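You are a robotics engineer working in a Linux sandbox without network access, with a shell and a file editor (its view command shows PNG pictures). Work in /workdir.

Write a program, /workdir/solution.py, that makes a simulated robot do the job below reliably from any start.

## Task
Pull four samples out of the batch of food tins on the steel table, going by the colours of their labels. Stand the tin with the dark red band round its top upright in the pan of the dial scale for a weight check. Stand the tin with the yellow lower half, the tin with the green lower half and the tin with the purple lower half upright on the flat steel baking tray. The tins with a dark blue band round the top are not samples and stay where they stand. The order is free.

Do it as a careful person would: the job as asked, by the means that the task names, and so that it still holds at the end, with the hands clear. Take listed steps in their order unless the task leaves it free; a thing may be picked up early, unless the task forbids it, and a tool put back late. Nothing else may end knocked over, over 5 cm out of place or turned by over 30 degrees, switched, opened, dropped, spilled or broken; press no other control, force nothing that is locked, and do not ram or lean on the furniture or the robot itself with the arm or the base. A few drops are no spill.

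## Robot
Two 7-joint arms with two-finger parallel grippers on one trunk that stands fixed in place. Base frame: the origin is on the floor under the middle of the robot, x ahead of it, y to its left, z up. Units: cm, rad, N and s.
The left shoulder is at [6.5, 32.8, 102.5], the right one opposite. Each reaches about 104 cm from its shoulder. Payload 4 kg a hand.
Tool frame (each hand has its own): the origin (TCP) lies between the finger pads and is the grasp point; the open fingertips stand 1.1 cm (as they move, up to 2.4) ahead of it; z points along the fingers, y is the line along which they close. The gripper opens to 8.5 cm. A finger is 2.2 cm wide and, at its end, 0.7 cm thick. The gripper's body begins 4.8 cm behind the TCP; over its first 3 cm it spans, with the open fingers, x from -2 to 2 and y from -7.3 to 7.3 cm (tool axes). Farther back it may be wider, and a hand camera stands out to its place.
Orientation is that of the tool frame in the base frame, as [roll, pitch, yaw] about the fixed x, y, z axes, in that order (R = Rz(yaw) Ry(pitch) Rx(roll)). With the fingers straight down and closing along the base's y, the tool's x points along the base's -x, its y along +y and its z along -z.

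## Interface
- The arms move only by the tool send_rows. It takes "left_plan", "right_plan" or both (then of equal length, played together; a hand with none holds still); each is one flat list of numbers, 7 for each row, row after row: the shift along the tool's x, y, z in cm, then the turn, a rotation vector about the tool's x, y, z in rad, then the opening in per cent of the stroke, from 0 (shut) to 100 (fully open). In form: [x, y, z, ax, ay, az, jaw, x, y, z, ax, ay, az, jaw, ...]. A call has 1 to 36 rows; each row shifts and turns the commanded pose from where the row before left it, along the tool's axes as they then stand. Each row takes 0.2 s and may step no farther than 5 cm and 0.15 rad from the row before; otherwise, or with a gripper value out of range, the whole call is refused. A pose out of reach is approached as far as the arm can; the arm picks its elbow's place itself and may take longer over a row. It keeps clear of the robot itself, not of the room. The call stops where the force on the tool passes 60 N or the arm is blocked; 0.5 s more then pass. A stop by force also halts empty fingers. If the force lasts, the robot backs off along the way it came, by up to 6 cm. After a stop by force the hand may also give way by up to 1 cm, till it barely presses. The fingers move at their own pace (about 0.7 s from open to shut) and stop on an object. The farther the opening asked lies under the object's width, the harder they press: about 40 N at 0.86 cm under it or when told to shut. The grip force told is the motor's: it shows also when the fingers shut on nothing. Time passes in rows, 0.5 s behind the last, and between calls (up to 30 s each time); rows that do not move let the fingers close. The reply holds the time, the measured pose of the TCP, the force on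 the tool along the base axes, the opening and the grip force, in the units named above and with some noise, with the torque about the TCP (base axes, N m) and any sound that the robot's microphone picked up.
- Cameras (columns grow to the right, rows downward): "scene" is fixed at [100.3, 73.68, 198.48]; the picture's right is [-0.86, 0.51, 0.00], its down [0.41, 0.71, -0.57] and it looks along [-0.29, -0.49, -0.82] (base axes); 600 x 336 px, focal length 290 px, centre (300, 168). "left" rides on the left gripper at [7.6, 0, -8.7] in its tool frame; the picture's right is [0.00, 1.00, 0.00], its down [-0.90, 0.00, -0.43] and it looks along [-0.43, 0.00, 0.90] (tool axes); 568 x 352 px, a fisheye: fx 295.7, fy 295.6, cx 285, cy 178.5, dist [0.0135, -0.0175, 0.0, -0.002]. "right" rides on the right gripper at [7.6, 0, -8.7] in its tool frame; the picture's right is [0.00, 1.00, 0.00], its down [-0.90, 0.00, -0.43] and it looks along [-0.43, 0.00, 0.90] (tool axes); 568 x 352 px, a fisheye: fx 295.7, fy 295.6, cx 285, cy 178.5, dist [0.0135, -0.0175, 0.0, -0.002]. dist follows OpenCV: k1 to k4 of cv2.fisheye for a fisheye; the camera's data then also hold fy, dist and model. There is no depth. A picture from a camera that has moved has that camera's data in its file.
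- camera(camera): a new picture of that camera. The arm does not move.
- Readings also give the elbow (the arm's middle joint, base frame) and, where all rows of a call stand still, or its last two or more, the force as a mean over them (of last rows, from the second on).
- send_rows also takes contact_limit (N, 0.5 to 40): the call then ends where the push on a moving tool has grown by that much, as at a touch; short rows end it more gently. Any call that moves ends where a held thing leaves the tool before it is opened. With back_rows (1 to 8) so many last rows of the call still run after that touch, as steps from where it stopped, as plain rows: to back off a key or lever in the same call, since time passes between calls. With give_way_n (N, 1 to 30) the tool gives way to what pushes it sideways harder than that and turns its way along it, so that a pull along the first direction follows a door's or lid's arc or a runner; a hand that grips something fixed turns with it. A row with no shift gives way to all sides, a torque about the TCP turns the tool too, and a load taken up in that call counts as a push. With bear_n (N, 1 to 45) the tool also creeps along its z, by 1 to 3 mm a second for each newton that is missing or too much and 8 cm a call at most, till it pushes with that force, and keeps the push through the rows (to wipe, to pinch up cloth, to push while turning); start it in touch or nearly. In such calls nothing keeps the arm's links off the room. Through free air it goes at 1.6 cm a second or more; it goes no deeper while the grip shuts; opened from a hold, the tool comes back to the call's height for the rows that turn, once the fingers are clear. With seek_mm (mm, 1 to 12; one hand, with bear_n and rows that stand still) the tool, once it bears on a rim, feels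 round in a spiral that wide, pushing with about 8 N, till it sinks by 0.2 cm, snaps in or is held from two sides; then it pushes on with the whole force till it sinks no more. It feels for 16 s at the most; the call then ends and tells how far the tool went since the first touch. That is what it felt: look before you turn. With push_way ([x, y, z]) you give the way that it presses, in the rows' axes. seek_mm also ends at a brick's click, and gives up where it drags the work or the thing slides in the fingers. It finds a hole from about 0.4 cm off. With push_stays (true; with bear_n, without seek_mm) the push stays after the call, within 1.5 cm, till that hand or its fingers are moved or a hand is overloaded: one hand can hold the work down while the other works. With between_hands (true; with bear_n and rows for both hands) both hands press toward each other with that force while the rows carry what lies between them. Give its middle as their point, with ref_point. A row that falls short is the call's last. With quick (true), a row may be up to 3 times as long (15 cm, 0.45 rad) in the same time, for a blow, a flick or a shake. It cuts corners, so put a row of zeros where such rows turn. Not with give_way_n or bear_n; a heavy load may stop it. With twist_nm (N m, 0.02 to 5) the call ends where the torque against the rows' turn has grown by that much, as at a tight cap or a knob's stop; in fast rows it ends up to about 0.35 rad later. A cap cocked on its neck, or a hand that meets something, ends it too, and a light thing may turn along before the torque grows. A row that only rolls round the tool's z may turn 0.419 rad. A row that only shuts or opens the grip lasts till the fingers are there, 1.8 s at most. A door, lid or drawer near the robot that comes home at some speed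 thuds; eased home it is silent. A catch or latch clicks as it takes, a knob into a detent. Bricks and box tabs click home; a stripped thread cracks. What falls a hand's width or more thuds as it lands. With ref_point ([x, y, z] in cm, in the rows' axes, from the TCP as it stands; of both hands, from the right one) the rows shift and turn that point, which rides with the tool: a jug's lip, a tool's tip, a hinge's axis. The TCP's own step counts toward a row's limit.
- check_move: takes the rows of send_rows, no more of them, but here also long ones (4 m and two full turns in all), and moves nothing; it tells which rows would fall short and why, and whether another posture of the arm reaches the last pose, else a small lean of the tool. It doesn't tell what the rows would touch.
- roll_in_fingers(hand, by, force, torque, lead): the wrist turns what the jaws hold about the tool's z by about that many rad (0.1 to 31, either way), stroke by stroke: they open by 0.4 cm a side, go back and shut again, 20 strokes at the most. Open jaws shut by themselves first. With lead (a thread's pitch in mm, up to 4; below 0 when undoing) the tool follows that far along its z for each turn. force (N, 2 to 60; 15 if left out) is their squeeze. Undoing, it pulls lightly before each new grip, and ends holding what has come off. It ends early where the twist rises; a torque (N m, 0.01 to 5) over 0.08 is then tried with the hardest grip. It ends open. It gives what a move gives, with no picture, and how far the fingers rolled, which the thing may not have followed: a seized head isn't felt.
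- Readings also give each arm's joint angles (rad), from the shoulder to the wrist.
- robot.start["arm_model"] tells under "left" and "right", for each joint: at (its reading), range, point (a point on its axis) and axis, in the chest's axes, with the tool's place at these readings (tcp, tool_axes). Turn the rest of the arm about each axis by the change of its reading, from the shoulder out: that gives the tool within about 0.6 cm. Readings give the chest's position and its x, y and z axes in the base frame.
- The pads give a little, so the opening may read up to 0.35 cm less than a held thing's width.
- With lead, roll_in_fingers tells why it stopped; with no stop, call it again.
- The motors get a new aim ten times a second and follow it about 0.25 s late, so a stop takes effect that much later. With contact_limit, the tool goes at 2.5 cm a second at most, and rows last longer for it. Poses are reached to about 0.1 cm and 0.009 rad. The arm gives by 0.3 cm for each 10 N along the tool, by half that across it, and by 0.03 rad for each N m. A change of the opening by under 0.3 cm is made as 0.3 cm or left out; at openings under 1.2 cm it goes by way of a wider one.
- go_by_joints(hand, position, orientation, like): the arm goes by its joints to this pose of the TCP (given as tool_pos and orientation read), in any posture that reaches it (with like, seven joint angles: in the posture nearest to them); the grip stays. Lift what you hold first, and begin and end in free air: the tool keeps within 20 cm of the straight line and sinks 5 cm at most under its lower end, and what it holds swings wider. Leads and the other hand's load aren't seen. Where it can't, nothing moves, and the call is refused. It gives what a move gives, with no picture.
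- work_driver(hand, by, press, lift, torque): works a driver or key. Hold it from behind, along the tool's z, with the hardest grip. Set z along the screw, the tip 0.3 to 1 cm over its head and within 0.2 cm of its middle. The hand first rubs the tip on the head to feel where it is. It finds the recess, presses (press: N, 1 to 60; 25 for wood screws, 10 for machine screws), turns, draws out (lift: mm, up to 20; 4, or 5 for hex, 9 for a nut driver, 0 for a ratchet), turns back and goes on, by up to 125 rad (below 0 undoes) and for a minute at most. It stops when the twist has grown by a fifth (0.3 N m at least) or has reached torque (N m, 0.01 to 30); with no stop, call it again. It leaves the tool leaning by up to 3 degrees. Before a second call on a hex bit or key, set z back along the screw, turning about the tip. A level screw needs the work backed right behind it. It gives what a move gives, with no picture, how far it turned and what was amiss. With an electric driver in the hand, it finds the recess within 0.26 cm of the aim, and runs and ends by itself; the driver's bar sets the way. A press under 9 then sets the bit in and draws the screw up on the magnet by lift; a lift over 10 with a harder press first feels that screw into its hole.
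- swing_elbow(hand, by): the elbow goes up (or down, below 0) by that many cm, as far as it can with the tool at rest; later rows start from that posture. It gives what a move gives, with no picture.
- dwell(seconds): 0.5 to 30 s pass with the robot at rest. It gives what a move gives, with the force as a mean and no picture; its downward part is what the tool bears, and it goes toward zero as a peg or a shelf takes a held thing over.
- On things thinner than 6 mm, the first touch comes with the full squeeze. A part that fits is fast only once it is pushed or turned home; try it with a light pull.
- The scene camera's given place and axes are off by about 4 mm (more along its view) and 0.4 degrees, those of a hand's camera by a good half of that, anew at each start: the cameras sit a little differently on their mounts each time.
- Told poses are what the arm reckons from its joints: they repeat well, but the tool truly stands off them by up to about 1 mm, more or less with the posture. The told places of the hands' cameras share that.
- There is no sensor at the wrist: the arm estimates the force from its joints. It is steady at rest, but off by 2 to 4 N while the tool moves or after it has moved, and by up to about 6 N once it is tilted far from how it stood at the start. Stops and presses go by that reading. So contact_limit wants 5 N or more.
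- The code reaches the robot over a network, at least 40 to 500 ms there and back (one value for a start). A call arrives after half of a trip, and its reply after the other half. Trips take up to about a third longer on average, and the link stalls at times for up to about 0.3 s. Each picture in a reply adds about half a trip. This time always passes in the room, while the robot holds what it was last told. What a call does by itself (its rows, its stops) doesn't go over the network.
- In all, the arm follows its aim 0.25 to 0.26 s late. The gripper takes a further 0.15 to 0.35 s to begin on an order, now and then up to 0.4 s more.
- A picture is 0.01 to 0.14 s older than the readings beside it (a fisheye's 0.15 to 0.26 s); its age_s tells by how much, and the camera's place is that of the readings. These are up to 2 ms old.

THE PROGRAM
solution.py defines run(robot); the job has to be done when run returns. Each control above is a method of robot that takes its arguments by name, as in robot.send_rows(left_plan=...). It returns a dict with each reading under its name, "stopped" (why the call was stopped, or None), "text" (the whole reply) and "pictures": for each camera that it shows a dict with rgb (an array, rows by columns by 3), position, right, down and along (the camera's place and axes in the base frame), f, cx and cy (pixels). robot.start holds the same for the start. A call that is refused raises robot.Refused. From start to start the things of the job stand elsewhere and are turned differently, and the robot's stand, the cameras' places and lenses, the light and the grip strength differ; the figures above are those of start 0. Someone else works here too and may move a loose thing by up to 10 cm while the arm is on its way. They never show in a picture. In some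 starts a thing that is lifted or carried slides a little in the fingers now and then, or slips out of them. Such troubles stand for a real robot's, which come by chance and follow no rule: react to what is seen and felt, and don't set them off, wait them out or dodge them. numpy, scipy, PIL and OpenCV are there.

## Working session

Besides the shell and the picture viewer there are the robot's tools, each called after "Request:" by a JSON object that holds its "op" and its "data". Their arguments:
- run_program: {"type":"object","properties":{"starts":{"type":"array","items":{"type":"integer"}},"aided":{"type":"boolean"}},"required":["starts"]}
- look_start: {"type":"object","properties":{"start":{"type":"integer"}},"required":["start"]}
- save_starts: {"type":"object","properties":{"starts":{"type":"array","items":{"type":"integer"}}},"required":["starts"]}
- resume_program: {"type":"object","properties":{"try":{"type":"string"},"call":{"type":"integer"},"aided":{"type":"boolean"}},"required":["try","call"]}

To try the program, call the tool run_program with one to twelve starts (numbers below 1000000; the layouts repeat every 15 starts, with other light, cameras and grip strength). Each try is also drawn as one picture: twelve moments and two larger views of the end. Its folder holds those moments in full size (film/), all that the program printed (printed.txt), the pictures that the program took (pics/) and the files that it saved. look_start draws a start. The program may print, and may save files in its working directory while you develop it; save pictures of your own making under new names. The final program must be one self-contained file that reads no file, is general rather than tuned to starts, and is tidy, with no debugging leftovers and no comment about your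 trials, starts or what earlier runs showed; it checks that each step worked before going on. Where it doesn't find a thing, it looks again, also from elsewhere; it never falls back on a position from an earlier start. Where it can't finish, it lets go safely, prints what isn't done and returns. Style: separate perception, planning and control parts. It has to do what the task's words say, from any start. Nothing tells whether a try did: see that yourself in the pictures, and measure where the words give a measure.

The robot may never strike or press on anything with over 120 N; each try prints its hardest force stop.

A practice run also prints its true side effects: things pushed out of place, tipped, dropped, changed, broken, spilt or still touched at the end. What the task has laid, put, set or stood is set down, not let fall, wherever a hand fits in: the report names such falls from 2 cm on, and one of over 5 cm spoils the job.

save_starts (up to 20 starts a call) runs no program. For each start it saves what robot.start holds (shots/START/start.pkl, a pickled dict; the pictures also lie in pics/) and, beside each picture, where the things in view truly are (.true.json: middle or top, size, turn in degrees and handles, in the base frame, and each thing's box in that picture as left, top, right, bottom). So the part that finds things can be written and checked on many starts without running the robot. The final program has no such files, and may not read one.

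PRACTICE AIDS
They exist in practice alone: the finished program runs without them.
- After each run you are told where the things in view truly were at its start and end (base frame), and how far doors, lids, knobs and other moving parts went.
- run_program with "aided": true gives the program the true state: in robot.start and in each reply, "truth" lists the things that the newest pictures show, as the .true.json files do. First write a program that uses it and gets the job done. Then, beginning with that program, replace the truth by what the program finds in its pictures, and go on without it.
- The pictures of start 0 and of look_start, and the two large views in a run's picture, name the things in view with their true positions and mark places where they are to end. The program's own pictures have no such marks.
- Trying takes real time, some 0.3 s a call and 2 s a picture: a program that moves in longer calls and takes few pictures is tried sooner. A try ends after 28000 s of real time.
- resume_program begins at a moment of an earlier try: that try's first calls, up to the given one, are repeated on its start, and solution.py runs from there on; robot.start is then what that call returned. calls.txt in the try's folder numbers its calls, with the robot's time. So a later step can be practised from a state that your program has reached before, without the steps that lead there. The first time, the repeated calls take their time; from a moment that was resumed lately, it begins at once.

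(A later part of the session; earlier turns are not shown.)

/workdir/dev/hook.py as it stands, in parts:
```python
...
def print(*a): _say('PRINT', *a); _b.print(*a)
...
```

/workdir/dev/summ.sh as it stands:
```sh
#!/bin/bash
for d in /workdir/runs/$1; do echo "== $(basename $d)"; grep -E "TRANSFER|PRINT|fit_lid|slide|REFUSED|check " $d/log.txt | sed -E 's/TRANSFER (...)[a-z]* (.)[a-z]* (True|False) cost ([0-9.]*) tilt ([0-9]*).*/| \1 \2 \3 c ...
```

```bash
cd /workdir; cat src/e_job.py; cat dev/hook.py; dev/summ.sh '010*'
```

```text
# ======================================================================================================================
# The job
# ======================================================================================================================

MOST_ROUNDS = 16
STEEP, OBLIQUE = 0.2, 0.65


class Survey:
    """One look over the table, from as many places as it takes to account for everything."""

    def __init__(self, rig, before):
        self.rig, self.before = rig, before
        self.views = [rig.look("scene")]
        self.scene = read_scene(self.views, before)

    def take(self, thorough):
        near, far = self.sides_by_distance(self.scene.focus)
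        if thorough:
            self.look_at(self.batch, OBLIQUE, far)
            self.look_at_pan()
            self.look_at(self.batch, OBLIQUE, near)
        self.look_at(self.batch, STEEP, self.rig.working.side if self.rig.working else near)
        if self.scene.tray:
            self.look_at(np.append(self.scene.tray.centre, TRAY_RIM_Z + 3.0), 0.45)
        if not thorough and (not self.scene.sample_tin("red") or self.pan_has_moved):
            self.look_at_pan()
        self.search(near, far)
        return self.scene

    def search(self, *sides):
        """Looks from elsewhere at tins that aren't made out, and all about while a thing is missing."""
        for index, (swing, side) in enumerate(product((0.0, -0.7, 0.7, -0.35, 0.35), sides)):
            scene = self.scene
            missing = scene.tray is None or scene.pan is None or not all(map(scene.sample_tin, GOALS))
            unclear = [tin for tin in scene.tins if not tin.colour and tin.last_colour != "blue"]
            if unclear and index < (4 if missing else 2):
                self.look_at(unclear[index % len(unclear)].middle, OBLIQUE, side, swing)
            elif missing:
                self.look_at(self.batch + 20.0 * heading(2.4 * index), OBLIQUE, side, swing)

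    @property
    def batch(self):
        return np.append(self.scene.focus, TABLE_Z + TIN_HEIGHT / 2)

    @property
    def pan_has_moved(self):
        return self.scene.pan is not None and (self.before.pan is None
                                               or flat_distance(self.scene.pan, self.before.pan) > 1.5)

    def sides_by_distance(self, place):
        return sorted(SIDES, key=lambda side: flat_distance(self.rig.shoulders[side], place))

    def look_at_pan(self):
        if self.scene.pan is not None:
            self.look_at(np.append(self.scene.pan, PAN_RIM_Z), OBLIQUE)

    def look_at(self, target, slant, side=None, swing=0.0):
        side = side or self.sides_by_distance(target)[0]
        space = Space(self.scene, self.rig.shoulders, travelling=True)
        for pose in view_poses(self.rig.shoulders[side], target, slant, swing, space)[:5]:
            if self.rig.take(side, space).travel(pose, space):
                self.views.append(self.rig.look(side))
                known = Scene(self.scene.focus, self.before.tins, self.scene.tray, self.scene.pan)
                self.scene = read_scene(self.views, known)
                return


class Handling:
    """One tin's way from where it stands to where it is set down, each step checked before the next."""

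    def __init__(self, rig, scene, transfer):
        self.rig, self.scene, self.transfer = rig, scene, transfer
        self.arm, self.tin = rig.arms[transfer.side], transfer.tin
        self.trail = []

    def space(self):
        return Space(self.scene, self.rig.shoulders, without=self.tin)

    def pick_up(self):
        grip = self.corrected_grip()
        self.arm.move([grip.raised(HOVER - 1.5)])
        if self.arm.feel_to(grip, step=0.5, limit=8):
            raise Trouble("the hand touched something on its way down")
        self.arm.set_jaw(SHUT)
        if not self.arm.holds_tin:
            raise Trouble("the fingers didn't close on a tin")
        self.trail = [grip]

    def corrected_grip(self):
        """The grip, put right by a close look at the tin."""
        foot, score = fit_lid(self.rig.look(self.arm.side), self.tin.foot, 3.0)
        grip = self.transfer.grip.shifted(foot - self.tin.foot)
        if score < CLOSE_LID_SCORE or flat_distance(foot, self.tin.foot) > 2.5 or self.space().hand_gap([grip]) < 0.2:
            raise Trouble(f"the {self.tin.colour} tin isn't where it was")
        self.tin.foot = foot
        return grip

    def deliver(self):
        """Carries the tin over and sets it down. If that can't be done, it goes back to where it came from."""
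        carry, hold = self.transfer.carry, self.transfer.hold
        try:
            self.follow([self.trail[0].at_least(carry[0].at[2])])
            if self.tin.standing and self.slide() > 1.5:
                raise Trouble("the tin has slid in the fingers")
            self.follow(carry[1:-1])
            end = self.corrected_end() if self.transfer.to_goal else carry[-1]
            self.put_down(end)
            self.tin.foot, self.tin.axis = end.at - hold.height * UP, UP
        except Trouble:
            if self.arm.holds_tin:
                self.arm.move(self.trail[:0:-1] or [self.arm.pose], step=2.5)
                self.put_down(self.trail[0])
            else:
                self.tin.foot, self.tin.axis = np.append(self.arm.pose.at[:2], TABLE_Z), UP
            raise

    def follow(self, path):
        for pose in path:
            self.arm.move([pose], step=2.5)
            self.trail.append(pose)

    def slide(self):
        """How far the tin is seen to have slid down in the fingers; 0 if that isn't seen."""
        pose, height = self.arm.pose, self.transfer.hold.height
        foot_z = held_foot_z(self.rig.look(self.arm.side, at_load=True), pose, height)
        return 0.0 if foot_z is None else pose.at[2] - height - foot_z

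    def corrected_end(self):
        """The pose that sets the tin down, once a look has shown whether the tray or the pan is still there."""
        scene, end, goal = self.scene, self.transfer.carry[-1], GOALS[self.tin.colour]
        views = [self.rig.look("scene"), self.rig.look(self.arm.side)]
        if goal == "pan":
            scene.pan = locate(find_pan, PAN_SCORE, views, scene.pan, scene.pan, 12.0)
            moved = flat_distance(scene.pan, end.at) > 2.0
        else:
            centre = scene.tray.centre
            scene.tray = locate(find_tray, TRAY_SCORE, views, scene.tray, centre, 12.0)
            moved = flat_distance(scene.tray.centre, centre) > 2.5
        if moved:
            raise Trouble(f"the {goal} isn't where it was")
        return end

    def put_down(self, end):
        """Lowers the tin till it bears, which is early if it has slid in the fingers, and lets go."""
        for _ in range(5):
            touched = self.arm.feel_to(end.raised(-1.5), step=0.3, limit=7)
            if not self.arm.holds_tin:
                raise Trouble("the tin has slipped out")
            if not touched:
                raise Trouble("there was nothing under the tin")
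            early = self.arm.pose.at[2] - end.at[2]
            if early < 0.7 or early - self.slide() < 0.7:
                self.arm.set_jaw(OPEN)
                self.arm.move([end.raised(HOVER)], step=2.0)
                return
        raise Trouble("something is in the way under the tin")


class Job:
    """Looks over the table, moves one tin, and so on, till a look finds all samples in their places."""

    def __init__(self, robot):
        self.rig = Rig(robot)
        self.scene = Scene(aim_of(robot.start["pictures"]["scene"]))
        self.set_down = set()
        self.failed_grips = []

    def travel_space(self):
        return Space(self.scene, self.rig.shoulders, travelling=True)

    def open_colours(self):
        """The samples that aren't seen to stand in their places, or that got there by falling."""
        tins = {colour: self.scene.sample_tin(colour) for colour in GOALS}
        return [colour for colour, tin in tins.items() if not (
            tin and tin.standing and colour in self.set_down and self.scene.place_of(tin) == GOALS[colour])]

    def work(self):
        self.rig.get_ready()
        for round_number in range(MOST_ROUNDS + 1):
            try:
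                self.scene = Survey(self.rig, self.scene).take(thorough=not self.scene.tins)
                transfer = round_number < MOST_ROUNDS and self.approach_next()
                if not transfer:
                    return
                self.move_tin(transfer)
            except Trouble as trouble:
                print(f"Looking again: {trouble}.")
                self.rig.let_go()

    def approach_next(self):
        """Takes a hand over the sample that is easiest to move, and gives the transfer; None if there is none."""
        scene = self.scene
        tins = [tin for tin in map(scene.sample_tin, self.open_colours()) if tin]
        if not tins or scene.tray is None or scene.pan is None:
            return None
        space = self.travel_space()
        for to_goal in (True, True, False):
            untried = (transfer for transfer in transfers(scene, tins, self.rig.shoulders, to_goal)
                       if all(step_count(transfer.grip, grip, 1.5, 0.2) > 1 for grip in self.failed_grips))
            for transfer in islice(untried, 20):
                path = [transfer.grip.raised(HOVER), transfer.grip, *transfer.carry]
                if self.rig.take(transfer.side, space).travel(check_pose(transfer.grip), space, then=path):
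                    return transfer
            self.rig.park(space)
        return None

    def move_tin(self, transfer):
        handling, colour = Handling(self.rig, self.scene, transfer), transfer.tin.colour
        try:
            handling.pick_up()
        except Trouble:
            self.failed_grips.append(transfer.grip)
            raise
        self.set_down.discard(colour)
        handling.deliver()
        self.set_down.add(colour)

    def finish(self):
        try:
            self.rig.let_go()
            self.rig.park(self.travel_space())
        except Trouble as trouble:
            print(f"Not parked: {trouble}.")
        for colour in self.open_colours():
            print(f"Not done: the {colour} tin isn't known to stand in the {GOALS[colour]}.")


def run(robot):
    job = Job(robot)
    try:
        job.work()
    except (Trouble, robot.Refused) as trouble:
        print(f"Giving up: {trouble}.")
    job.finish()


# ---- development hook ----
import pickle as _pickle, time as _time, traceback as _tb, builtins as _b
_LOG, _PICS = [], []
def _f(v): return np.round(np.asarray(v, float), 1).tolist()
def _say(*a): _LOG.append(' '.join(str(x) for x in a))
def print(*a): _say('PRINT', *a); _b.print(*a)
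class _Robot:
    def __init__(s, r): s._r, s.start, s.Refused, s.last = r, r.start, r.Refused, r.start; s.n = 0
    def __getattr__(s, name):
        def call(**kw):
            s.n += 1
            try: r = getattr(s._r, name)(**kw)
            except s.Refused as e: _say('  REFUSED', name, e); raise
            if name == 'camera':
                _PICS.append(dict(n=s.n, tag=[f.name for f in _tb.extract_stack()[:-1] if f.name != 'look'][-1], pictures=r['pictures'], truth=r.get('truth'), reading={k: v for k, v in s.last.items() if k not in ('pictures', 'truth', 'text')}))
                _say('  #%d pic%d' % (s.n, len(_PICS) - 1), kw['camera'], _PICS[-1]['tag'])
            elif name == 'check_move':
                if 'short' in r['text']: _say('  #%d check' % s.n, r['text'][:200])
            else:
                s.last = r; h = kw.get('hand') or ('left' if 'left_plan' in kw else 'right')
                _say('  #%d' % s.n, name[:4], r['t'], h[0], _f(r[h + '_tool_pos']), 'F', _f(r[h + '_wrist_force']), 'w', r[h + '_width'], 'q', _f(r[h + '_joint angles']), 'e', _f(r[h + '_elbow']), (r['stopped'] or '')[:75], 'THUD' if 'thud' in r['text'] else '')
            return r
        return call
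def _wrap(name, show):
    f = globals()[name]
    def g(*a, **k):
        r = f(*a, **k); show(r, *a, **k); return r
    globals()[name] = g
_wrap('read_scene', lambda s, v, b: _say('   scene', len(v), 'pan', s.pan is not None and _f(s.pan), 'tray', s.tray and (_f(s.tray.centre), round(np.degrees(s.tray.yaw))), ' '.join('%s%s%s/%.2f/%.1f' % ((t.colour or '?'+(t.last_colour or '??'))[:3], '' if t.standing else 'LYING%s' % _f(t.axis), _f(t.foot if t.foot[2]>91 else t.foot[:2]), t.lid_score, max(t.votes.values(), default=0)) for t in s.tins)))
_wrap('held_foot_z', lambda r, v, p, h: _say('   slide', r and round(p.at[2] - h - r, 2)))
_wrap('fit_lid', lambda r, v, f, w: w > 1 and _say('   fit_lid', _f(f), np.round(r[0] - f, 2)[:2], '%.2f' % r[1]))
_wrap('find_pan', lambda r, v, n, w: _say('     find_pan', len(v), w, _f(r[0]), '%.2f' % r[1]))
_wrap('find_tray', lambda r, v, n, w: _say('     find_tray', len(v), w, _f(r[0].centre), round(np.degrees(r[0].yaw)), '%.2f' % r[1]))
_co = Job.move_tin
def _move_tin(s, t):
    _say('TRANSFER', t.tin.colour, t.side, t.to_goal, 'cost %.1f tilt %.0f' % (t.cost, np.degrees(t.hold.tilt)), _f(t.grip.at), [_f(p.at) for p in t.carry[1::3]]); return _co(s, t)
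Job.move_tin = _move_tin
_run = run
def run(robot):
    t0 = _time.process_time(); r = _Robot(robot)
    try: _run(r)
    except Exception: print(_tb.format_exc())
    finally:
        _b.print('cpu %.0f pics %d t %s' % (_time.process_time() - t0, len(_PICS), r.last['t']))
        open('log.txt', 'w').write('\n'.join(_LOG)); _pickle.dump(_PICS, open('log.pkl', 'wb')); _LOG.clear(); _PICS.clear()
== 010_start103
| yel l c1.0 t30 fit[0.05 0.3 ] 0.61 #31 pic7 left slide s0.3 | gre l c1.4 t30 fit[0.3 0.2] 0.58 #52 pic14 left slide s0.0 | pur l c1.4 t30 fit[-0.15 0.45] 0.59 #74 pic21 left slide s0.3 | red r c2.9 t55 fit[ 0.1 -0.35] 0.57 #99 pic28 right slide s0.3 
== 010_start104
| yel l c0.9 t35 fit[-0.3 0.45] 0.63 #46 pic9 left slide s0.0 | gre l c1.2 t25 fit[0.15 0.05] 0.58 #80 pic18 left slide s0.3 | pur l c1.8 t20 fit[0.2 0.2] 0.47 #113 pic27 left slide s0.3 | red r c3.1 t65 fit[ 0.4 -0.3] 0.55 #150 pic36 right slide s0.0 
== 010_start105
| yel l c1.1 t45 fit[-0.05 0.25] 0.63 #34 pic8 left slide s0.3 | gre l c2.2 t40 fit[0. 0.25] 0.62 #55 pic15 left slide s0.0 CHK CHK CHK CHK CHK CHK CHK CHK CHK CHK CHK CHK CHK CHK CHK CHK CHK CHK CHK CHK CHK CHK CHK CHK CHK CHK CHK CHK CHK CHK CHK CHK CHK CHK CHK CHK CHK CHK CHK CHK CHK CHK CHK CHK CHK CHK CHK CHK CHK CHK CHK CHK CHK CHK CHK CHK CHK CHK CHK CHK CHK CHK CHK CHK CHK CHK CHK CHK CHK CHK CHK CHK CHK CHK CHK CHK CHK CHK CHK CHK CHK CHK CHK CHK CHK CHK CHK CHK CHK CHK CHK CHK CHK CHK CHK CHK CHK CHK CHK CHK CHK CHK CHK CHK CHK CHK CHK CHK CHK CHK CHK CHK CHK CHK CHK CHK CHK CHK CHK CHK | pur r False c1.4 t20 fit[0.25 0. ] 0.45 #204 pic22 right slide s0.3 !!there was nothing under the tin. | pur l c2.1 t25 fit[-0.35 -0.65] 0.08 !!the purple tin isn't where it was. | pur l c1.7 t40 fit[ 0.3 -0.35] 0.50 #252 pic32 left slide s0.3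 | red r c2.9 t60 fit[0.15 0.15] 0.57 #277 pic39 right slide s0.3 
== 010_start106
| yel l c0.9 t30 fit[0.6 0.15] 0.59 #46 pic9 left slide s0.3 | gre l c1.0 t30 fit[0.15 0.25] 0.61 #68 pic16 left slide s0.3 | pur l c1.4 t35 fit[ 2.2 -0.55] 0.04 !!the purple tin isn't where it was. | pur l c2.8 t20 fit[ 0.15 -0.15] 0.51 #101 pic27 left slide s0.3 | red r c2.8 t55 fit[ 0.25 -0.5 ] 0.56 #129 pic35 right slide s0.3 
== 010_start107
| yel l c1.1 t25 fit[0.25 2.65] 0.14 !!the yellow tin isn't where it was. | yel l c1.1 t30 fit[ 0.1 -0.5] 0.58 #46 pic11 left slide s0.3 | gre l c1.0 t30 fit[0. 0.1] 0.61 #68 pic18 left slide s0.3 | pur l c2.1 t20 fit[ 0.1 -0.05] 0.54 #89 pic25 left slide s0.3 | red r c2.7 t55 fit[ 0.3 -0.4] 0.54 #114 pic32 right slide s0.3 
== 010_start108
| yel l c0.9 t30 fit[-0.05 0.1 ] 0.59 #34 pic8 left slide s0.3 | gre l c1.3 t30 fit[0. 0.05] 0.52 #55 pic15 left slide s0.3 | pur l c1.6 t25 fit[ 0.3 -0.05] 0.57 #76 pic22 left slide s0.3 | red r c2.8 t55 fit[0.5 0.05] 0.55 #101 pic29 right slide s0.3 
== 010_start109
| yel l c0.9 t30 fit[-1.55 2.55] 0.10 !!the yellow tin isn't where it was. | yel l c1.3 t35 fit[-0.2 0.25] 0.56 #70 pic15 left slide s0.3 | gre l c1.4 t30 fit[-0.1 0.2] 0.55 #104 pic24 left slide s0.3 | pur l c1.9 t20 fit[-0.05 0.25] 0.45 #137 pic33 left slide s0.3 | red r c2.9 t55 fit[ 0.5 -0.4] 0.56 #174 pic42 right slide s0.3 
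== 010_start110
| yel l c1.1 t30 fit[-0.05 0.45] 0.53 #34 pic7 left slide s0.3 | gre l c1.1 t30 fit[0.85 1.8 ] 0.09 !!the green tin isn't where it was. | gre l c0.9 t30 fit[-0.2 -0.35] 0.52 #68 pic18 left slide s0.3 | pur l c1.3 t30 fit[0.25 0.25] 0.55 #90 pic25 left slide s0.3 | red r c2.8 t55 fit[ 0.05 -0.35] 0.54 #115 pic32 right slide s0.3 
== 010_start111
| yel l c1.0 t30 fit[-1.65 2.5 ] 0.08 !!the yellow tin isn't where it was. | yel l c1.0 t30 fit[ 0.2 -0.2] 0.53 !!the left hand didn't get where it was going (the held thing left the t) | yel l c1.4 t30 fit[0.15 0.15] 0.52 #74 pic17 left slide s1.2 #80 pic20 left slide s1.2 | gre l c1.3 t25 fit[0.1 0.1] 0.55 #97 pic25 left slide s0.3 | pur l c1.5 t35 fit[0.15 0.25] 0.56 #118 pic32 left slide sNone !!the left hand didn't get where it was going (the held thing left the t) | pur l c1.5 t30 fit[0. 0.2] 0.58 #136 pic37 left slide s0.6 | red r c3.1 t60 fit[-0.05 0.3 ] 0.56 #161 pic44 right slide s0.3 
== 010_start112
| yel l c1.0 t30 fit[0.35 0.3 ] 0.63 #46 pic9 left slide s0.3 | pur l c1.4 t30 fit[ 0. -0.2] 0.55 #68 pic16 left slide s0.3 | gre l c1.9 t20 fit[-0.15 0.4 ] 0.55 !!the left hand didn't get where it was going (the held thing left the t) | gre l c1.5 t25 fit[-0.15 0.3 ] 0.56 #106 pic27 left slide s0.3 !!the left hand didn't get where it was going (the held thing left the t) | gre l c0.7 t30 fit[-0.1 0.4] 0.64 #133 pic33 left slide s0.3 | red r c2.8 t55 fit[ 0.15 -0.3 ] 0.57 #161 pic41 right slide s0.3 #168 pic44 right slide s2.1 
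== 010_start113
| yel l c1.9 t20 fit[-0.2 0.2] 0.55 #31 pic7 left slide s0.3 | pur l c1.5 t25 fit[-0.05 0.3 ] 0.58 #53 pic14 left slide s0.3 | gre l c2.6 t20 fit[-0.1 0.4] 0.52 #75 pic21 left slide s0.3 | red l c2.7 t40 fit[0.6 0.25] 0.51 #97 pic28 left slide s0.3 
== 010_start114
| yel l c1.9 t35 fit[ 1.15 -2.75] 0.09 !!the yellow tin isn't where it was. | yel l c0.9 t35 fit[ 0.25 -0.05] 0.59 #46 pic11 left slide s0.3 | gre l c1.4 t30 fit[0.05 0.15] 0.55 #67 pic18 left slide s0.6 | pur l c1.4 t30 fit[0.5 0.1] 0.56 #89 pic25 left slide s0.6 | red r c2.9 t60 fit[ 0.55 -0.3 ] 0.51 #114 pic32 right slide s0.0 
```

```bash
cd /workdir; grep -n -A12 -B22 "#70 check" runs/010_start105/log.txt | cut -c1-330; echo ...; grep "check" runs/010_start105/log.txt | cut -c1-260 | sed -E 's/#[0-9]+//' | sed -E 's/[0-9.]+/N/g' | sort | uniq -c | sort -rn | head; echo; grep -A40 "TRANSFER purple right False" runs/010_start105/log.txt | cut -c1-330
```

```text
...
    120    check right hand would fall short: row N, N (row N: the arm would meet the other arm; short by N cm and N rad; no clear posture reaches the last pose from here)

TRANSFER purple right False cost 1.4 tilt 20 [57.6, -5.1, 98.3] [[48.9, 8.6, 105.1], [26.4, 11.1, 98.3]]
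  #199 pic21 right corrected_grip
   fit_lid [57.6, -5.1, 90.0] [0.25 0.  ] 0.45
  #200 send 166.5 r [57.8, -5.1, 104.3] F [0.2, 0.4, 1.2] w 8.51 q [0.3, 0.5, -0.3, 1.4, 0.2, 1.0, -0.1] e [23.9, -28.5, 140.3]  
  #201 send 169.5 r [57.8, -5.0, 98.3] F [0.0, 0.7, 2.5] w 8.51 q [0.3, 0.5, -0.3, 1.5, 0.2, 0.8, -0.2] e [25.6, -27.9, 139.4]  
  #202 send 171.3 r [57.8, -5.0, 98.4] F [-0.4, 0.6, 1.3] w 7.39 q [0.3, 0.5, -0.3, 1.5, 0.2, 0.8, -0.2] e [25.5, -27.9, 139.4]  
  #203 send 173.3 r [57.8, -5.1, 105.0] F [-0.4, 1.8, -6.5] w 7.39 q [0.3, 0.5, -0.3, 1.3, 0.2, 1.0, -0.1] e [23.8, -28.4, 140.3]  
  #204 pic22 right slide
   slide 0.3
  #205 send 176.5 r [49.0, 8.7, 105.2] F [0.8, -0.9, -4.4] w 7.39 q [0.5, 0.5, -0.4, 1.3, 0.2, 1.0, -0.2] e [23.1, -23.6, 139.7]  
  #206 send 179.8 r [26.4, 11.0, 105.0] F [1.5, 0.3, -4.5] w 7.39 q [0.7, 0.2, -0.6, 1.7, 0.2, 0.9, -0.1] e [13.9, -27.6, 143.4]  
  #207 send 186.2 r [26.4, 11.0, 96.7] F [-1.7, -0.6, -4.0] w 7.39 q [0.7, 0.3, -0.5, 1.9, 0.3, 0.7, -0.2] e [16.3, -24.7, 142.4]  
  #208 send 192.9 r [57.8, -5.2, 105.0] F [0.1, 2.4, -3.8] w 7.39 q [0.3, 0.5, -0.3, 1.3, 0.2, 1.0, -0.1] e [23.7, -28.5, 140.4]  
  #209 send 198.5 r [57.9, -5.2, 98.4] F [-0.6, 0.5, -1.0] w 7.39 q [0.3, 0.5, -0.3, 1.5, 0.2, 0.8, -0.2] e [25.4, -27.8, 139.5] stopped in row 25 (right hand): the force on the tool changed by as much as 
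  #210 send 199.6 r [57.9, -5.2, 98.4] F [-0.5, 0.6, 1.2] w 8.51 q [0.3, 0.5, -0.3, 1.5, 0.2, 0.8, -0.1] e [25.4, -27.9, 139.5]  
  #211 send 201.8 r [57.8, -5.0, 105.8] F [-0.8, 0.0, -1.5] w 8.51 q [0.3, 0.4, -0.3, 1.3, 0.2, 1.0, -0.1] e [23.5, -28.3, 140.5]  
PRINT Looking again: there was nothing under the tin.
  #212 send 202.5 r [57.8, -5.0, 105.7] F [-0.7, -0.1, -1.6] w 8.51 q [0.3, 0.4, -0.3, 1.3, 0.2, 1.0, -0.1] e [23.5, -28.3, 140.4]  
  #213 send 204.1 r [57.8, -5.1, 107.8] F [0.2, 1.0, -1.6] w 8.51 q [0.3, 0.4, -0.3, 1.3, 0.2, 1.1, -0.1] e [23.2, -28.4, 140.6]  
  #214 pic23 scene __init__
     find_tray 1 2.5 [18.1, 37.8] 91 0.33
     find_tray 1 70.0 [87.6, 44.2] 48 0.47
     find_pan 1 2.5 [83.9, -10.3] 0.48
   scene 1 pan [83.1, -10.7] tray ([87.6, 44.2], 48) ?gr[84.6, 47.2]/0.00/0.0 ?re[70.6, 10.7]/0.00/0.0 ?bl[40.1, -2.3]/0.00/0.0 ?pu[57.9, -5.1]/0.00/0.0 ?bl[49.4, -10.6]/0.00/0.0 ?bl[58.4, -19.8]/0.00/0.0 ?ye[88.1, 35.4]/0.00/0.0
  #216 send 208.9 r [43.8, -11.3, 127.6] F [-0.1, 1.0, -1.0] w 8.51 q [0.2, -0.1, -0.3, 1.3, -0.0, 1.3, 0.0] e [3.3, -34.0, 144.5]  
  #217 pic24 right look_at
     find_tray 1 12.0 [85.1, 36.7] 20 0.05
     find_tray 2 2.5 [87.6, 44.2] 48 0.47
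     find_pan 1 12.0 [82.3, -11.1] 0.20
   scene 2 pan [82.3, -11.1] tray ([87.6, 44.2], 48) blu[49.5, -11.7]/0.53/1.0 red[69.7, 9.6]/0.46/1.0 blu[40.2, -2.4]/0.45/1.0 pur[58.0, -5.7]/0.41/1.4 blu[58.2, -19.9]/0.37/1.0 ?gr[84.6, 47.2]/0.00/0.0 ?ye[88.1, 35.4]/0.00/0.0
  #219 send 212.7 r [37.6, -33.1, 128.9] F [-0.1, 2.0, -0.6] w 8.51 q [-0.1, -0.3, -0.0, 1.4, -0.0, 1.5, 0.0] e [-6.0, -32.9, 142.8]  
  #220 go_b 213.5 r [37.6, -33.0, 128.9] F [-0.1, 2.3, -0.4] w 8.51 q [-0.1, -0.3, -0.0, 1.4, -0.0, 1.5, 0.0] e [-6.0, -32.9, 142.8]  
  #222 send 216.7 l [69.0, 41.6, 124.0] F [2.7, 1.9, 0.8] w 8.51 q [-0.1, 0.3, 0.1, 1.2, -0.0, 1.0, 0.0] e [17.5, 34.5, 142.9]  
  #223 pic25 left look_at
     find_tray 2 12.0 [87.6, 42.2] 47 0.51
     find_pan 2 12.0 [82.3, -11.1] 0.20
   scene 3 pan [82.3, -11.1] tray ([87.6, 42.2], 47) blu[49.6, -11.5]/0.53/1.0 gre[84.8, 47.2]/0.48/1.6 yel[87.8, 35.2]/0.44/2.3 blu[40.3, -2.5]/0.44/1.0 pur[58.1, -5.5]/0.41/1.5 blu[58.3, -20.0]/0.37/1.0 red[69.8, 9.5]/0.34/1.5
  #225 send 222.1 l [58.0, -5.6, 105.7] F [1.9, 2.6, 0.3] w 8.51 q [0.8, 0.6, 0.0, 1.0, 0.4, 1.2, -1.0] e [23.4, 15.0, 136.3]  
TRANSFER purple left True cost 2.1 tilt 25 [58.1, -5.5, 98.3] [[59.5, 15.8, 105.1], [76.4, 38.2, 98.7]]
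  #226 pic26 left corrected_grip
   fit_lid [58.1, -5.5, 90.0] [-0.35 -0.65] 0.08
```

```bash
cd /workdir; cat runs/010_start105/printed.txt; ls runs/010_start105; cat dev/show.py; cat dev/t2.py; cat dev/depth.py; cat dev/lib.py
```

```text
Looking again: there was nothing under the tin.
Looking again: the purple tin isn't where it was.
cpu 56 pics 47 t 364.4
calls.txt
film
film.png
log.pkl
log.txt
pics
printed.txt
solution.py
import sys; sys.path.insert(0,'dev')
from lib import *
d=sorted(glob.glob('runs/'+sys.argv[1]))[-1]; L=pickle.load(open(d+'/log.pkl','rb')); ims=[]
for i in map(int,sys.argv[2:]):
    e=L[i]
    for h,c in e['pictures'].items():
        im=cv2.resize(c['rgb'],(568,352)); cv2.putText(im,'%d %s %s'%(i,e['tag'],h),(5,20),0,.6,(255,0,0),2); ims.append(im)
sheet(ims,3 if len(ims)>4 else 2)
import sys,time; sys.path.insert(0,'dev')
from lib import pickle,json,glob
exec(''.join(open(f).read() for f in ('src/a_head.py','src/b_perception.py','src/c_planning.py')))
np.set_printoptions(precision=1,suppress=True,linewidth=200)
SH={'left':np.array([6.5,32.8,102.5]),'right':np.array([6.5,-32.8,102.5])}
COL={'peach':'red','cocon':'blue','sweet':'yellow','garde':'green','black':'purple'}
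def layout(i):
    best=None
    for k in range(i,60,15):
        th=json.load(open(f'shots/{k}/pics/000_scene.true.json'))['things']
        T=[Tin(np.array([*x['centre'][:2],90.]),votes=Counter({COL[x['name'][:5]]:2}),lid_score=.4) for x in th if x['name'].endswith(' tin')]
        pan=[x for x in th if x['name']=='scale pan' and 'top' in x]; tray=[x for x in th if x['name']=='baking tray' and 'top' in x]
        if pan and tray and (best is None or len(T)>len(best.tins)): best=Scene(np.mean([t.foot[:2] for t in T],0),T,Tray(np.array(tray[0]['top'][:2]),np.radians(tray[0]['yaw'])),np.array(pan[0]['top'][:2]))
    return best
def play(sc,verbose=True):
    out=[]
    for r in range(7):
        todo=[t for t in sc.tins if t.colour in GOALS and sc.place_of(t)!=GOALS[t.colour]]
        if not todo: return True,out
        t0=time.time(); tr=next(transfers(sc,todo,SH,1),None); rest=False
        if tr is None: tr=next(transfers(sc,todo,SH,0),None); rest=True
        if tr is None: out.append('NOPLAN '+str([t.colour for t in todo])); return False,out
        sp=Space(sc,SH,without=tr.tin)
        det=flat_distance(tr.carry[1].at,tr.grip.at)
        out.append('%s%s %s c%.1f t%.0f gap%.1f/%.1f z%.0f via%.0f st%.0f (%.1fs)'%('REST ' if rest else '',tr.tin.colour[:3],tr.side[0],tr.cost,np.degrees(tr.hold.tilt),sp.hand_gap([tr.grip]),sp.hand_gap([tr.carry[-1]]),tr.carry[0].at[2],det,max(stretch(SH[tr.side],p) for p in tr.carry),time.time()-t0))
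        tr.tin.foot=tr.carry[-1].at-tr.hold.height*UP; tr.tin.axis=UP
    return False,out
if __name__=='__main__':
    for i in range(15):
        sc=layout(i); ok,out=play(sc); print(i,len(sc.tins),ok,' | '.join(out))


def run(robot):
    job = Job(robot); rig = job.rig
    for arm in rig.arms.values():
        try: arm.move([Pose(arm.home.at, arm.pose.axes)])
        except Trouble: pass
        arm.unwind()
    T = {t['name']: t for t in robot.camera(camera='scene')['truth']}
    arm = rig.arms['left']; c = np.array(T['sweetcorn tin']['centre']); lid = np.append(c[:2], 101.)
    for tilt in (20, 30, 40, 50, 60):
        top = Pose(lid, tool_axes(bearing(lid - arm.shoulder), np.radians(tilt)))
        arm.move([top.raised(5)])
        hit = arm.feel_to(top.raised(-7), .25, 6)
        print(tilt, hit, 'depth', 101 - arm.pose.at[2], rig.reading['left_wrist_force'])
        arm.move([top.raised(5)])
        print([t for t in robot.camera(camera='left')['truth'] if t['name'] == 'sweetcorn tin'][0]['centre'])
import pickle, glob, json, numpy as np, cv2, sys
np.set_printoptions(precision=2, suppress=True, linewidth=200)
def project(c, P):
    d = np.asarray(P, float) - c['position']
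    x, y, z = d @ c['right'], d @ c['down'], d @ c['along']
    if c.get('model') == 'fisheye':
        r = np.hypot(x, y) + 1e-9; t = np.arctan2(r, z); k = c['dist']
        s = t*(1 + k[0]*t**2 + k[1]*t**4 + k[2]*t**6 + k[3]*t**8)/r
        return np.stack([c['cx'] + c['f']*x*s, c['cy'] + c['fy']*y*s], -1)
    return np.stack([c['cx'] + c['f']*x/z, c['cy'] + c['f']*y/z], -1)
def sample(c, P):
    uv = project(c, P).astype(np.float32) - .5
    return cv2.remap(c['rgb'], uv[..., 0], uv[..., 1], cv2.INTER_LINEAR)
def logs(pat='runs/00[56]_start*'):
    for d in sorted(glob.glob(pat)):
        try: yield d, pickle.load(open(d + '/log.pkl', 'rb'))
        except FileNotFoundError: pass
def tins(truth): return {k: np.array(v['centre']) for k, v in truth.items() if k.endswith(' tin') or k.startswith('coconut')}
def sheet(ims, n, name='dev/a.png'):
    ims = list(ims)
    while len(ims) % n: ims.append(np.zeros_like(ims[0]))
    cv2.imwrite(name, np.vstack([np.hstack(ims[i:i+n]) for i in range(0, len(ims), n)])[..., ::-1])
```

```bash
cd /workdir; n=$(grep -n "check " runs/010_start105/log.txt | head -1 | cut -d: -f1); sed -n "1,$((n+1))p" runs/010_start105/log.txt | grep -v "send\|go_b" | cut -c1-300; echo; sed -n "$((n-12)),$((n+1))p" runs/010_start105/log.txt | cut -c1-200
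```

```text
  #5 pic0 scene __init__
     find_tray 1 70.0 [87.6, 44.1] 48 0.62
     find_pan 1 55.0 [83.9, -10.3] 0.46
   scene 1 pan [83.9, -10.3] tray ([87.6, 44.1], 48) 
  #8 pic1 right look_at
     find_tray 1 12.0 [83.6, 45.6] 66 0.04
     find_tray 2 2.5 [87.6, 44.1] 48 0.62
     find_pan 1 12.0 [82.7, -11.1] 0.22
   scene 2 pan [82.7, -11.1] tray ([87.6, 44.1], 48) yel[60.9, 18.4]/0.42/1.1 red[70.4, 10.1]/0.34/2.0 pur[58.1, -4.9]/0.32/0.9 ???[49.1, -10.9]/0.43/0.0
  #11 pic2 right look_at
     find_tray 2 12.0 [87.1, 33.6] 127 0.12
     find_tray 3 2.5 [87.6, 44.1] 48 0.62
     find_pan 2 12.0 [83.5, -11.5] 0.41
   scene 3 pan [83.5, -11.5] tray ([87.6, 44.1], 48) yel[60.7, 18.4]/0.40/1.1 red[70.7, 10.2]/0.33/2.3 pur[57.9, -5.3]/0.31/0.9 ???[49.4, -11.6]/0.44/0.0 ???[58.7, -20.8]/0.38/0.0
  #17 pic3 left look_at
     find_tray 3 12.0 [87.1, 42.1] 47 0.41
     find_pan 3 12.0 [83.5, -11.5] 0.41
   scene 4 pan [83.5, -11.5] tray ([87.1, 42.1], 47) yel[60.5, 18.6]/0.40/2.6 blu[49.5, -11.6]/0.39/2.7 red[70.7, 10.4]/0.34/4.5 blu[58.7, -20.6]/0.34/3.3 pur[57.7, -5.4]/0.31/1.7 ???[40.2, -2.1]/0.50/0.0
  #20 pic4 left look_at
     find_tray 4 12.0 [87.1, 42.1] 47 0.48
     find_pan 4 12.0 [83.5, -11.5] 0.41
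   scene 5 pan [83.5, -11.5] tray ([87.1, 42.1], 47) yel[60.9, 18.6]/0.42/2.9 red[70.6, 10.8]/0.40/5.4 blu[49.4, -11.4]/0.39/3.0 pur[57.9, -5.2]/0.32/2.1 blu[58.9, -20.7]/0.31/5.0 ???[40.4, -2.2]/0.47/0.0
  #23 pic5 left look_at
     find_tray 5 12.0 [87.1, 42.1] 47 0.71
     find_pan 5 12.0 [83.5, -11.5] 0.41
   scene 6 pan [83.5, -11.5] tray ([87.1, 42.1], 47) yel[60.8, 18.5]/0.42/2.9 blu[49.3, -10.7]/0.39/2.9 red[70.8, 10.5]/0.37/7.1 pur[57.8, -5.2]/0.33/2.1 blu[58.8, -20.7]/0.32/5.0 ???[40.3, -2.2]/0.47/0.0
  #26 pic6 left look_at
     find_tray 6 12.0 [87.1, 42.1] 47 0.72
     find_pan 6 12.0 [83.5, -11.5] 0.41
   scene 7 pan [83.5, -11.5] tray ([87.1, 42.1], 47) blu[40.3, -2.2]/0.46/1.2 gre[43.8, 8.3]/0.46/1.2 yel[60.8, 18.5]/0.41/4.6 blu[49.3, -10.7]/0.39/5.1 red[70.6, 10.8]/0.37/9.0 pur[57.8, -5.2]/0.32/3.3 blu[58.3, -20.0]/0.31/7.7
TRANSFER yellow left True cost 1.1 tilt 45 [60.8, 18.5, 98.3] [[60.8, 18.5, 105.1], [88.1, 35.1, 98.7]]
  #29 pic7 left corrected_grip
   fit_lid [60.8, 18.5, 90.0] [-0.05  0.25] 0.63
  #34 pic8 left slide
   slide 0.3
  #36 pic9 scene corrected_end
  #37 pic10 left corrected_end
     find_tray 1 12.0 [87.6, 43.1] 47 0.29
     find_tray 2 2.5 [87.1, 43.1] 46 0.54
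  #41 pic11 scene __init__
     find_tray 1 2.5 [87.6, 44.1] 48 0.46
     find_pan 1 2.5 [83.9, -10.3] 0.46
   scene 1 pan [83.5, -11.5] tray ([87.1, 42.1], 47) ?bl[40.3, -2.2]/0.00/0.0 ?gr[43.8, 8.3]/0.00/0.0 ?ye[88.1, 35.1]/0.00/0.0 ?bl[49.3, -10.7]/0.00/0.0 ?re[70.6, 10.8]/0.00/0.0 ?pu[57.8, -5.2]/0.00/0.0 ?bl[58.3, -20.0]/0.00/0.0
  #44 pic12 left look_at
     find_tray 1 12.0 [87.1, 42.1] 47 0.29
     find_tray 2 2.5 [86.6, 42.6] 47 0.37
     find_pan 1 12.0 [71.9, -11.9] 0.05
     find_pan 2 2.5 [83.9, -10.3] 0.46
   scene 2 pan [83.5, -11.5] tray ([87.1, 42.1], 47) red[70.5, 10.8]/0.45/2.0 gre[44.0, 8.3]/0.42/1.0 blu[40.0, -2.2]/0.41/1.0 pur[57.8, -5.2]/0.40/1.2 blu[49.3, -10.7]/0.40/1.0 blu[58.5, -19.7]/0.40/2.3 ?ye[88.1, 35.1]/0.00/0.0
  #47 pic13 left look_at
     find_tray 2 12.0 [87.6, 42.1] 47 0.58
     find_pan 2 12.0 [71.9, -11.9] 0.05
     find_pan 3 2.5 [83.9, -10.3] 0.46
   scene 3 pan [83.5, -11.5] tray ([87.6, 42.1], 47) yel[88.2, 35.1]/0.51/3.8 gre[44.0, 8.3]/0.42/1.0 blu[40.2, -2.2]/0.41/1.0 pur[57.7, -5.2]/0.41/1.2 blu[49.5, -10.7]/0.40/1.0 blu[58.5, -19.7]/0.39/2.1 red[70.0, 10.3]/0.38/2.1
TRANSFER green left True cost 2.2 tilt 40 [44.0, 8.3, 98.3] [[44.0, 8.3, 105.1], [84.6, 47.0, 98.7]]
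  #50 pic14 left corrected_grip
   fit_lid [44.0, 8.3, 90.0] [0.   0.25] 0.62
  #55 pic15 left slide
   slide 0.0
  #57 pic16 scene corrected_end
  #58 pic17 left corrected_end
     find_tray 1 12.0 [88.1, 42.6] 48 0.32
     find_tray 2 2.5 [87.1, 43.1] 46 0.35
     find_tray 2 12.0 [87.1, 43.1] 46 0.35
  #62 pic18 scene __init__
     find_tray 1 2.5 [88.1, 43.6] 49 0.40
     find_pan 1 2.5 [83.9, -10.3] 0.45
   scene 1 pan [83.5, -11.5] tray ([87.6, 42.1], 47) ?ye[88.2, 35.1]/0.00/0.0 ?gr[84.6, 47.0]/0.00/0.0 ?bl[40.2, -2.2]/0.00/0.0 ?pu[57.7, -5.2]/0.00/0.0 ?bl[49.5, -10.7]/0.00/0.0 ?bl[58.5, -19.7]/0.00/0.0 ?re[70.0, 10.3]/0.00/0.0
  #65 pic19 left look_at
     find_tray 1 12.0 [87.1, 42.1] 47 0.24
     find_tray 2 2.5 [86.6, 42.6] 48 0.31
     find_tray 2 70.0 [18.1, 37.8] 91 0.43
     find_pan 1 12.0 [84.7, -2.3] 0.05
     find_pan 2 2.5 [83.9, -10.3] 0.45
   scene 2 pan [83.5, -11.5] tray ([18.1, 37.8], 91) red[70.6, 10.3]/0.44/1.9 pur[57.6, -5.2]/0.42/1.1 blu[40.1, -2.2]/0.41/1.0 blu[49.3, -10.7]/0.41/1.0 blu[58.3, -19.9]/0.35/2.5 ?ye[88.2, 35.1]/0.00/0.0 ?gr[84.6, 47.0]/0.00/0.0
  #71 pic20 right look_at
     find_tray 2 12.0 [12.6, 27.3] 133 0.03
     find_tray 3 2.5 [18.1, 37.8] 91 0.42
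     find_pan 2 12.0 [83.1, -10.7] 0.21
   scene 3 pan [83.1, -10.7] tray ([18.1, 37.8], 91) gre[84.6, 47.2]/0.47/4.0 red[70.6, 10.7]/0.46/2.2 blu[40.1, -2.3]/0.42/1.0 pur[57.6, -5.1]/0.42/1.2 blu[49.4, -10.6]/0.39/1.0 blu[58.4, -19.8]/0.36/2.5 yel[88.1, 35.4]/0.28/4.2
  #72 check right hand would fall short: row 9, 10 (row 9: the arm would meet the other arm; short by 4.9 cm and 0.07 rad; no clear posture reaches the last pose from here)
  #73 check right hand would fall short: row 9, 10 (row 9: the arm would meet the other arm; short by 4.9 cm and 0.07 rad; no clear posture reaches the last pose from here)

     find_tray 2 70.0 [18.1, 37.8] 91 0.43
     find_pan 1 12.0 [84.7, -2.3] 0.05
     find_pan 2 2.5 [83.9, -10.3] 0.45
   scene 2 pan [83.5, -11.5] tray ([18.1, 37.8], 91) red[70.6, 10.3]/0.44/1.9 pur[57.6, -5.2]/0.42/1.1 blu[40.1, -2.2]/0.41/1.0 blu[49.3, -10.7]/0.41/1.0 blu[58.3, -19.9]/0.35/2.5 ?ye[88.2, 35.1]/0.00
  #67 send 135.8 l [36.5, 32.9, 129.1] F [2.1, 1.9, -0.9] w 8.51 q [0.2, -0.3, 0.1, 1.4, 0.1, 1.5, -0.1] e [-6.4, 35.6, 142.6]  
  #68 go_b 137.1 l [36.5, 32.8, 129.1] F [1.6, 1.0, -0.5] w 8.51 q [-0.0, -0.3, -0.0, 1.4, -0.0, 1.5, 0.0] e [-6.6, 33.3, 142.6]  
  #70 send 141.3 r [62.7, 13.8, 122.2] F [-0.7, 0.8, -1.2] w 8.51 q [0.4, 0.4, -0.4, 1.4, 0.5, 0.3, -0.4] e [20.9, -26.9, 141.4]  
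  #71 pic20 right look_at
     find_tray 2 12.0 [12.6, 27.3] 133 0.03
     find_tray 3 2.5 [18.1, 37.8] 91 0.42
     find_pan 2 12.0 [83.1, -10.7] 0.21
   scene 3 pan [83.1, -10.7] tray ([18.1, 37.8], 91) gre[84.6, 47.2]/0.47/4.0 red[70.6, 10.7]/0.46/2.2 blu[40.1, -2.3]/0.42/1.0 pur[57.6, -5.1]/0.42/1.2 blu[49.4, -10.6]/0.39/1.0 blu[58.4, -19.8]/0.36
  #72 check right hand would fall short: row 9, 10 (row 9: the arm would meet the other arm; short by 4.9 cm and 0.07 rad; no clear posture reaches the last pose from here)
  #73 check right hand would fall short: row 9, 10 (row 9: the arm would meet the other arm; short by 4.9 cm and 0.07 rad; no clear posture reaches the last pose from here)
```

View /workdir/runs/010_start105/film.png

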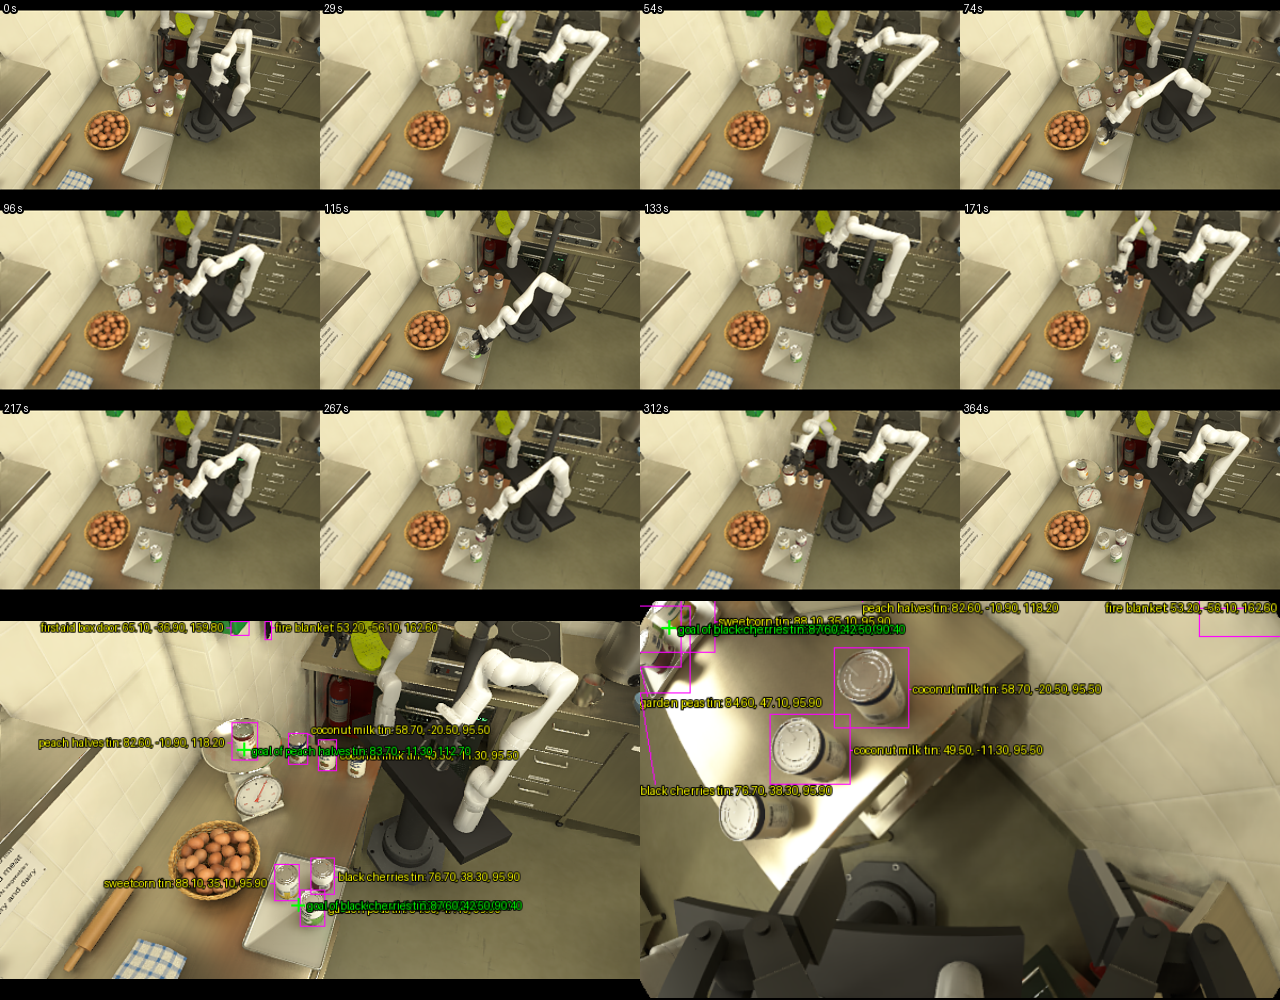

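```bash
cd /workdir; python - <<'P'
import glob,re,numpy as np
for d in sorted(glob.glob('runs/0[01][09]_start*')):
    try: L=open(d+'/log.txt').read().split('TRANSFER')
    except: continue
    first=L[0]
    f=lambda name,w,t:[float(m) for m in re.findall(r'%s \d+ %s .* (-?[0-9.]+)$'%(name,w),t,re.M)]
    rest='\n'.join(L[1:])
    print(d[5:], 'tray glob',f('find_tray','70.0',first)[:1],'close',f('find_tray','12.0',first),'| pan glob',f('find_pan','55.0',first)[:2],'close',f('find_pan','12.0',first)[:5], '| still min tray %.2f pan %.2f'%(min(f('find_tray','2.5',rest)),min(f('find_pan','2.5',rest))), 'later glob',len(f('find_tray','70.0',rest)),len(f('find_pan','55.0',rest)))
P
ls dev; python - <<'P'
import pickle
s=pickle.load(open('/workdir/shots/0/start.pkl','rb')); print(s['arm_model']['left']['point'], s['chest position'])
P
```

```text
009_start0 tray glob [0.67] close [0.04, 0.1, 0.43, 0.46, 0.68, 0.68] | pan glob [0.38] close [0.23, 0.39, 0.39, 0.39, 0.39] | still min tray 0.39 pan 0.37 later glob 0 0
009_start1 tray glob [0.7] close [0.1, 0.18, 0.18, 0.28, 0.59, 0.59, 0.6] | pan glob [0.3] close [0.21, 0.39, 0.39, 0.4, 0.39] | still min tray 0.30 pan 0.16 later glob 3 2
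009_start10 tray glob [0.61] close [0.18, 0.26, 0.26, 0.3, 0.64, 0.64, 0.65] | pan glob [0.35] close [0.24, 0.41, 0.41, 0.41, 0.41] | still min tray 0.24 pan 0.24 later glob 4 0
009_start2 tray glob [0.7] close [0.22, 0.28, 0.28, 0.39, 0.69, 0.69, 0.69] | pan glob [0.31] close [0.22, 0.39, 0.39, 0.37, 0.37] | still min tray 0.03 pan 0.21 later glob 4 0
009_start6 tray glob [0.64] close [0.39, 0.4, 0.4, 0.47, 0.66, 0.66, 0.66] | pan glob [0.43] close [0.15, 0.41, 0.41, 0.42, 0.41] | still min tray 0.37 pan 0.39 later glob 0 0
009_start8 tray glob [0.67] close [0.05, 0.2, 0.23, 0.65, 0.7, 0.71, 0.71] | pan glob [0.33] close [0.03, 0.41, 0.39, 0.39, 0.39] | still min tray 0.37 pan 0.16 later glob 0 2
010_start103 tray glob [0.66] close [0.04, 0.25, 0.54, 0.58, 0.67] | pan glob [0.37] close [0.21, 0.44, 0.44, 0.44, 0.44] | still min tray 0.28 pan 0.34 later glob 4 0
010_start104 tray glob [0.68] close [0.29, 0.31, 0.31, 0.42, 0.66, 0.66, 0.66] | pan glob [0.45] close [0.17, 0.39, 0.39, 0.39, 0.38] | still min tray 0.40 pan 0.38 later glob 0 0
010_start105 tray glob [0.62] close [0.04, 0.12, 0.41, 0.48, 0.71, 0.72] | pan glob [0.46] close [0.22, 0.41, 0.41, 0.41, 0.41] | still min tray 0.26 pan 0.40 later glob 7 0
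010_start106 tray glob [0.65] close [0.39, 0.48, 0.48, 0.47, 0.67, 0.67, 0.67] | pan glob [0.36] close [0.0, 0.48, 0.48, 0.48, 0.47] | still min tray -0.03 pan 0.25 later glob 2 0
010_start107 tray glob [0.67] close [0.37, 0.5, 0.5, 0.53, 0.67] | pan glob [0.32] close [0.03, 0.46, 0.46, 0.45, 0.44] | still min tray 0.36 pan 0.24 later glob 0 0
010_start108 tray glob [0.65] close [0.32, 0.39, 0.47, 0.59, 0.7, 0.7] | pan glob [0.47] close [0.23, 0.42, 0.42, 0.42, 0.42] | still min tray 0.35 pan 0.43 later glob 0 0
010_start109 tray glob [0.63] close [0.31, 0.4, 0.4, 0.45, 0.65, 0.65, 0.65] | pan glob [0.43] close [0.03, 0.41, 0.41, 0.42, 0.42] | still min tray 0.39 pan 0.41 later glob 0 0
010_start110 tray glob [0.67] close [0.38, 0.49, 0.49, 0.5, 0.63] | pan glob [0.28] close [0.0, 0.45, 0.44, 0.43, 0.43] | still min tray 0.35 pan 0.27 later glob 0 0
010_start111 tray glob [0.66] close [0.38, 0.49, 0.49, 0.5, 0.66, 0.66, 0.66] | pan glob [0.43] close [0.02, 0.44, 0.44, 0.44, 0.43] | still min tray 0.36 pan 0.32 later glob 0 0
010_start112 tray glob [0.67] close [0.15, 0.23, 0.23, 0.39, 0.67, 0.67, 0.68] | pan glob [0.34] close [0.2, 0.45, 0.45, 0.46, 0.45] | still min tray 0.36 pan 0.29 later glob 0 0
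010_start113 tray glob [0.66] close [0.04, 0.23, 0.23, 0.64, 0.63] | pan glob [0.54] close [0.0, 0.44, 0.44, 0.44, 0.43] | still min tray 0.27 pan 0.42 later glob 5 0
010_start114 tray glob [0.66] close [0.4, 0.51, 0.52, 0.52, 0.65] | pan glob [0.4] close [0.0, 0.43, 0.43, 0.43, 0.42] | still min tray 0.34 pan 0.36 later glob 1 0
a.png
aided1.py
b.png
build.sh
depth.py
hook.py
lib.py
m0.png
m12.png
m18.png
m6.png
n0.png
n21.png
p1.py
p2.py
p3.py
p4.py
q1.py
q2.py
show.py
summ.sh
t1.py
t2.py
v1.py
[[6.0, 33.0, -12.84], [6.51, 32.84, 0.0], [10.5, 43.17, 17.9], [13.5, 53.29, 36.1], [29.2, 40.05, 39.71], [37.37, 33.51, 41.38], [37.35, 33.51, 24.64]] [0.0, 0.0, 102.47]
```

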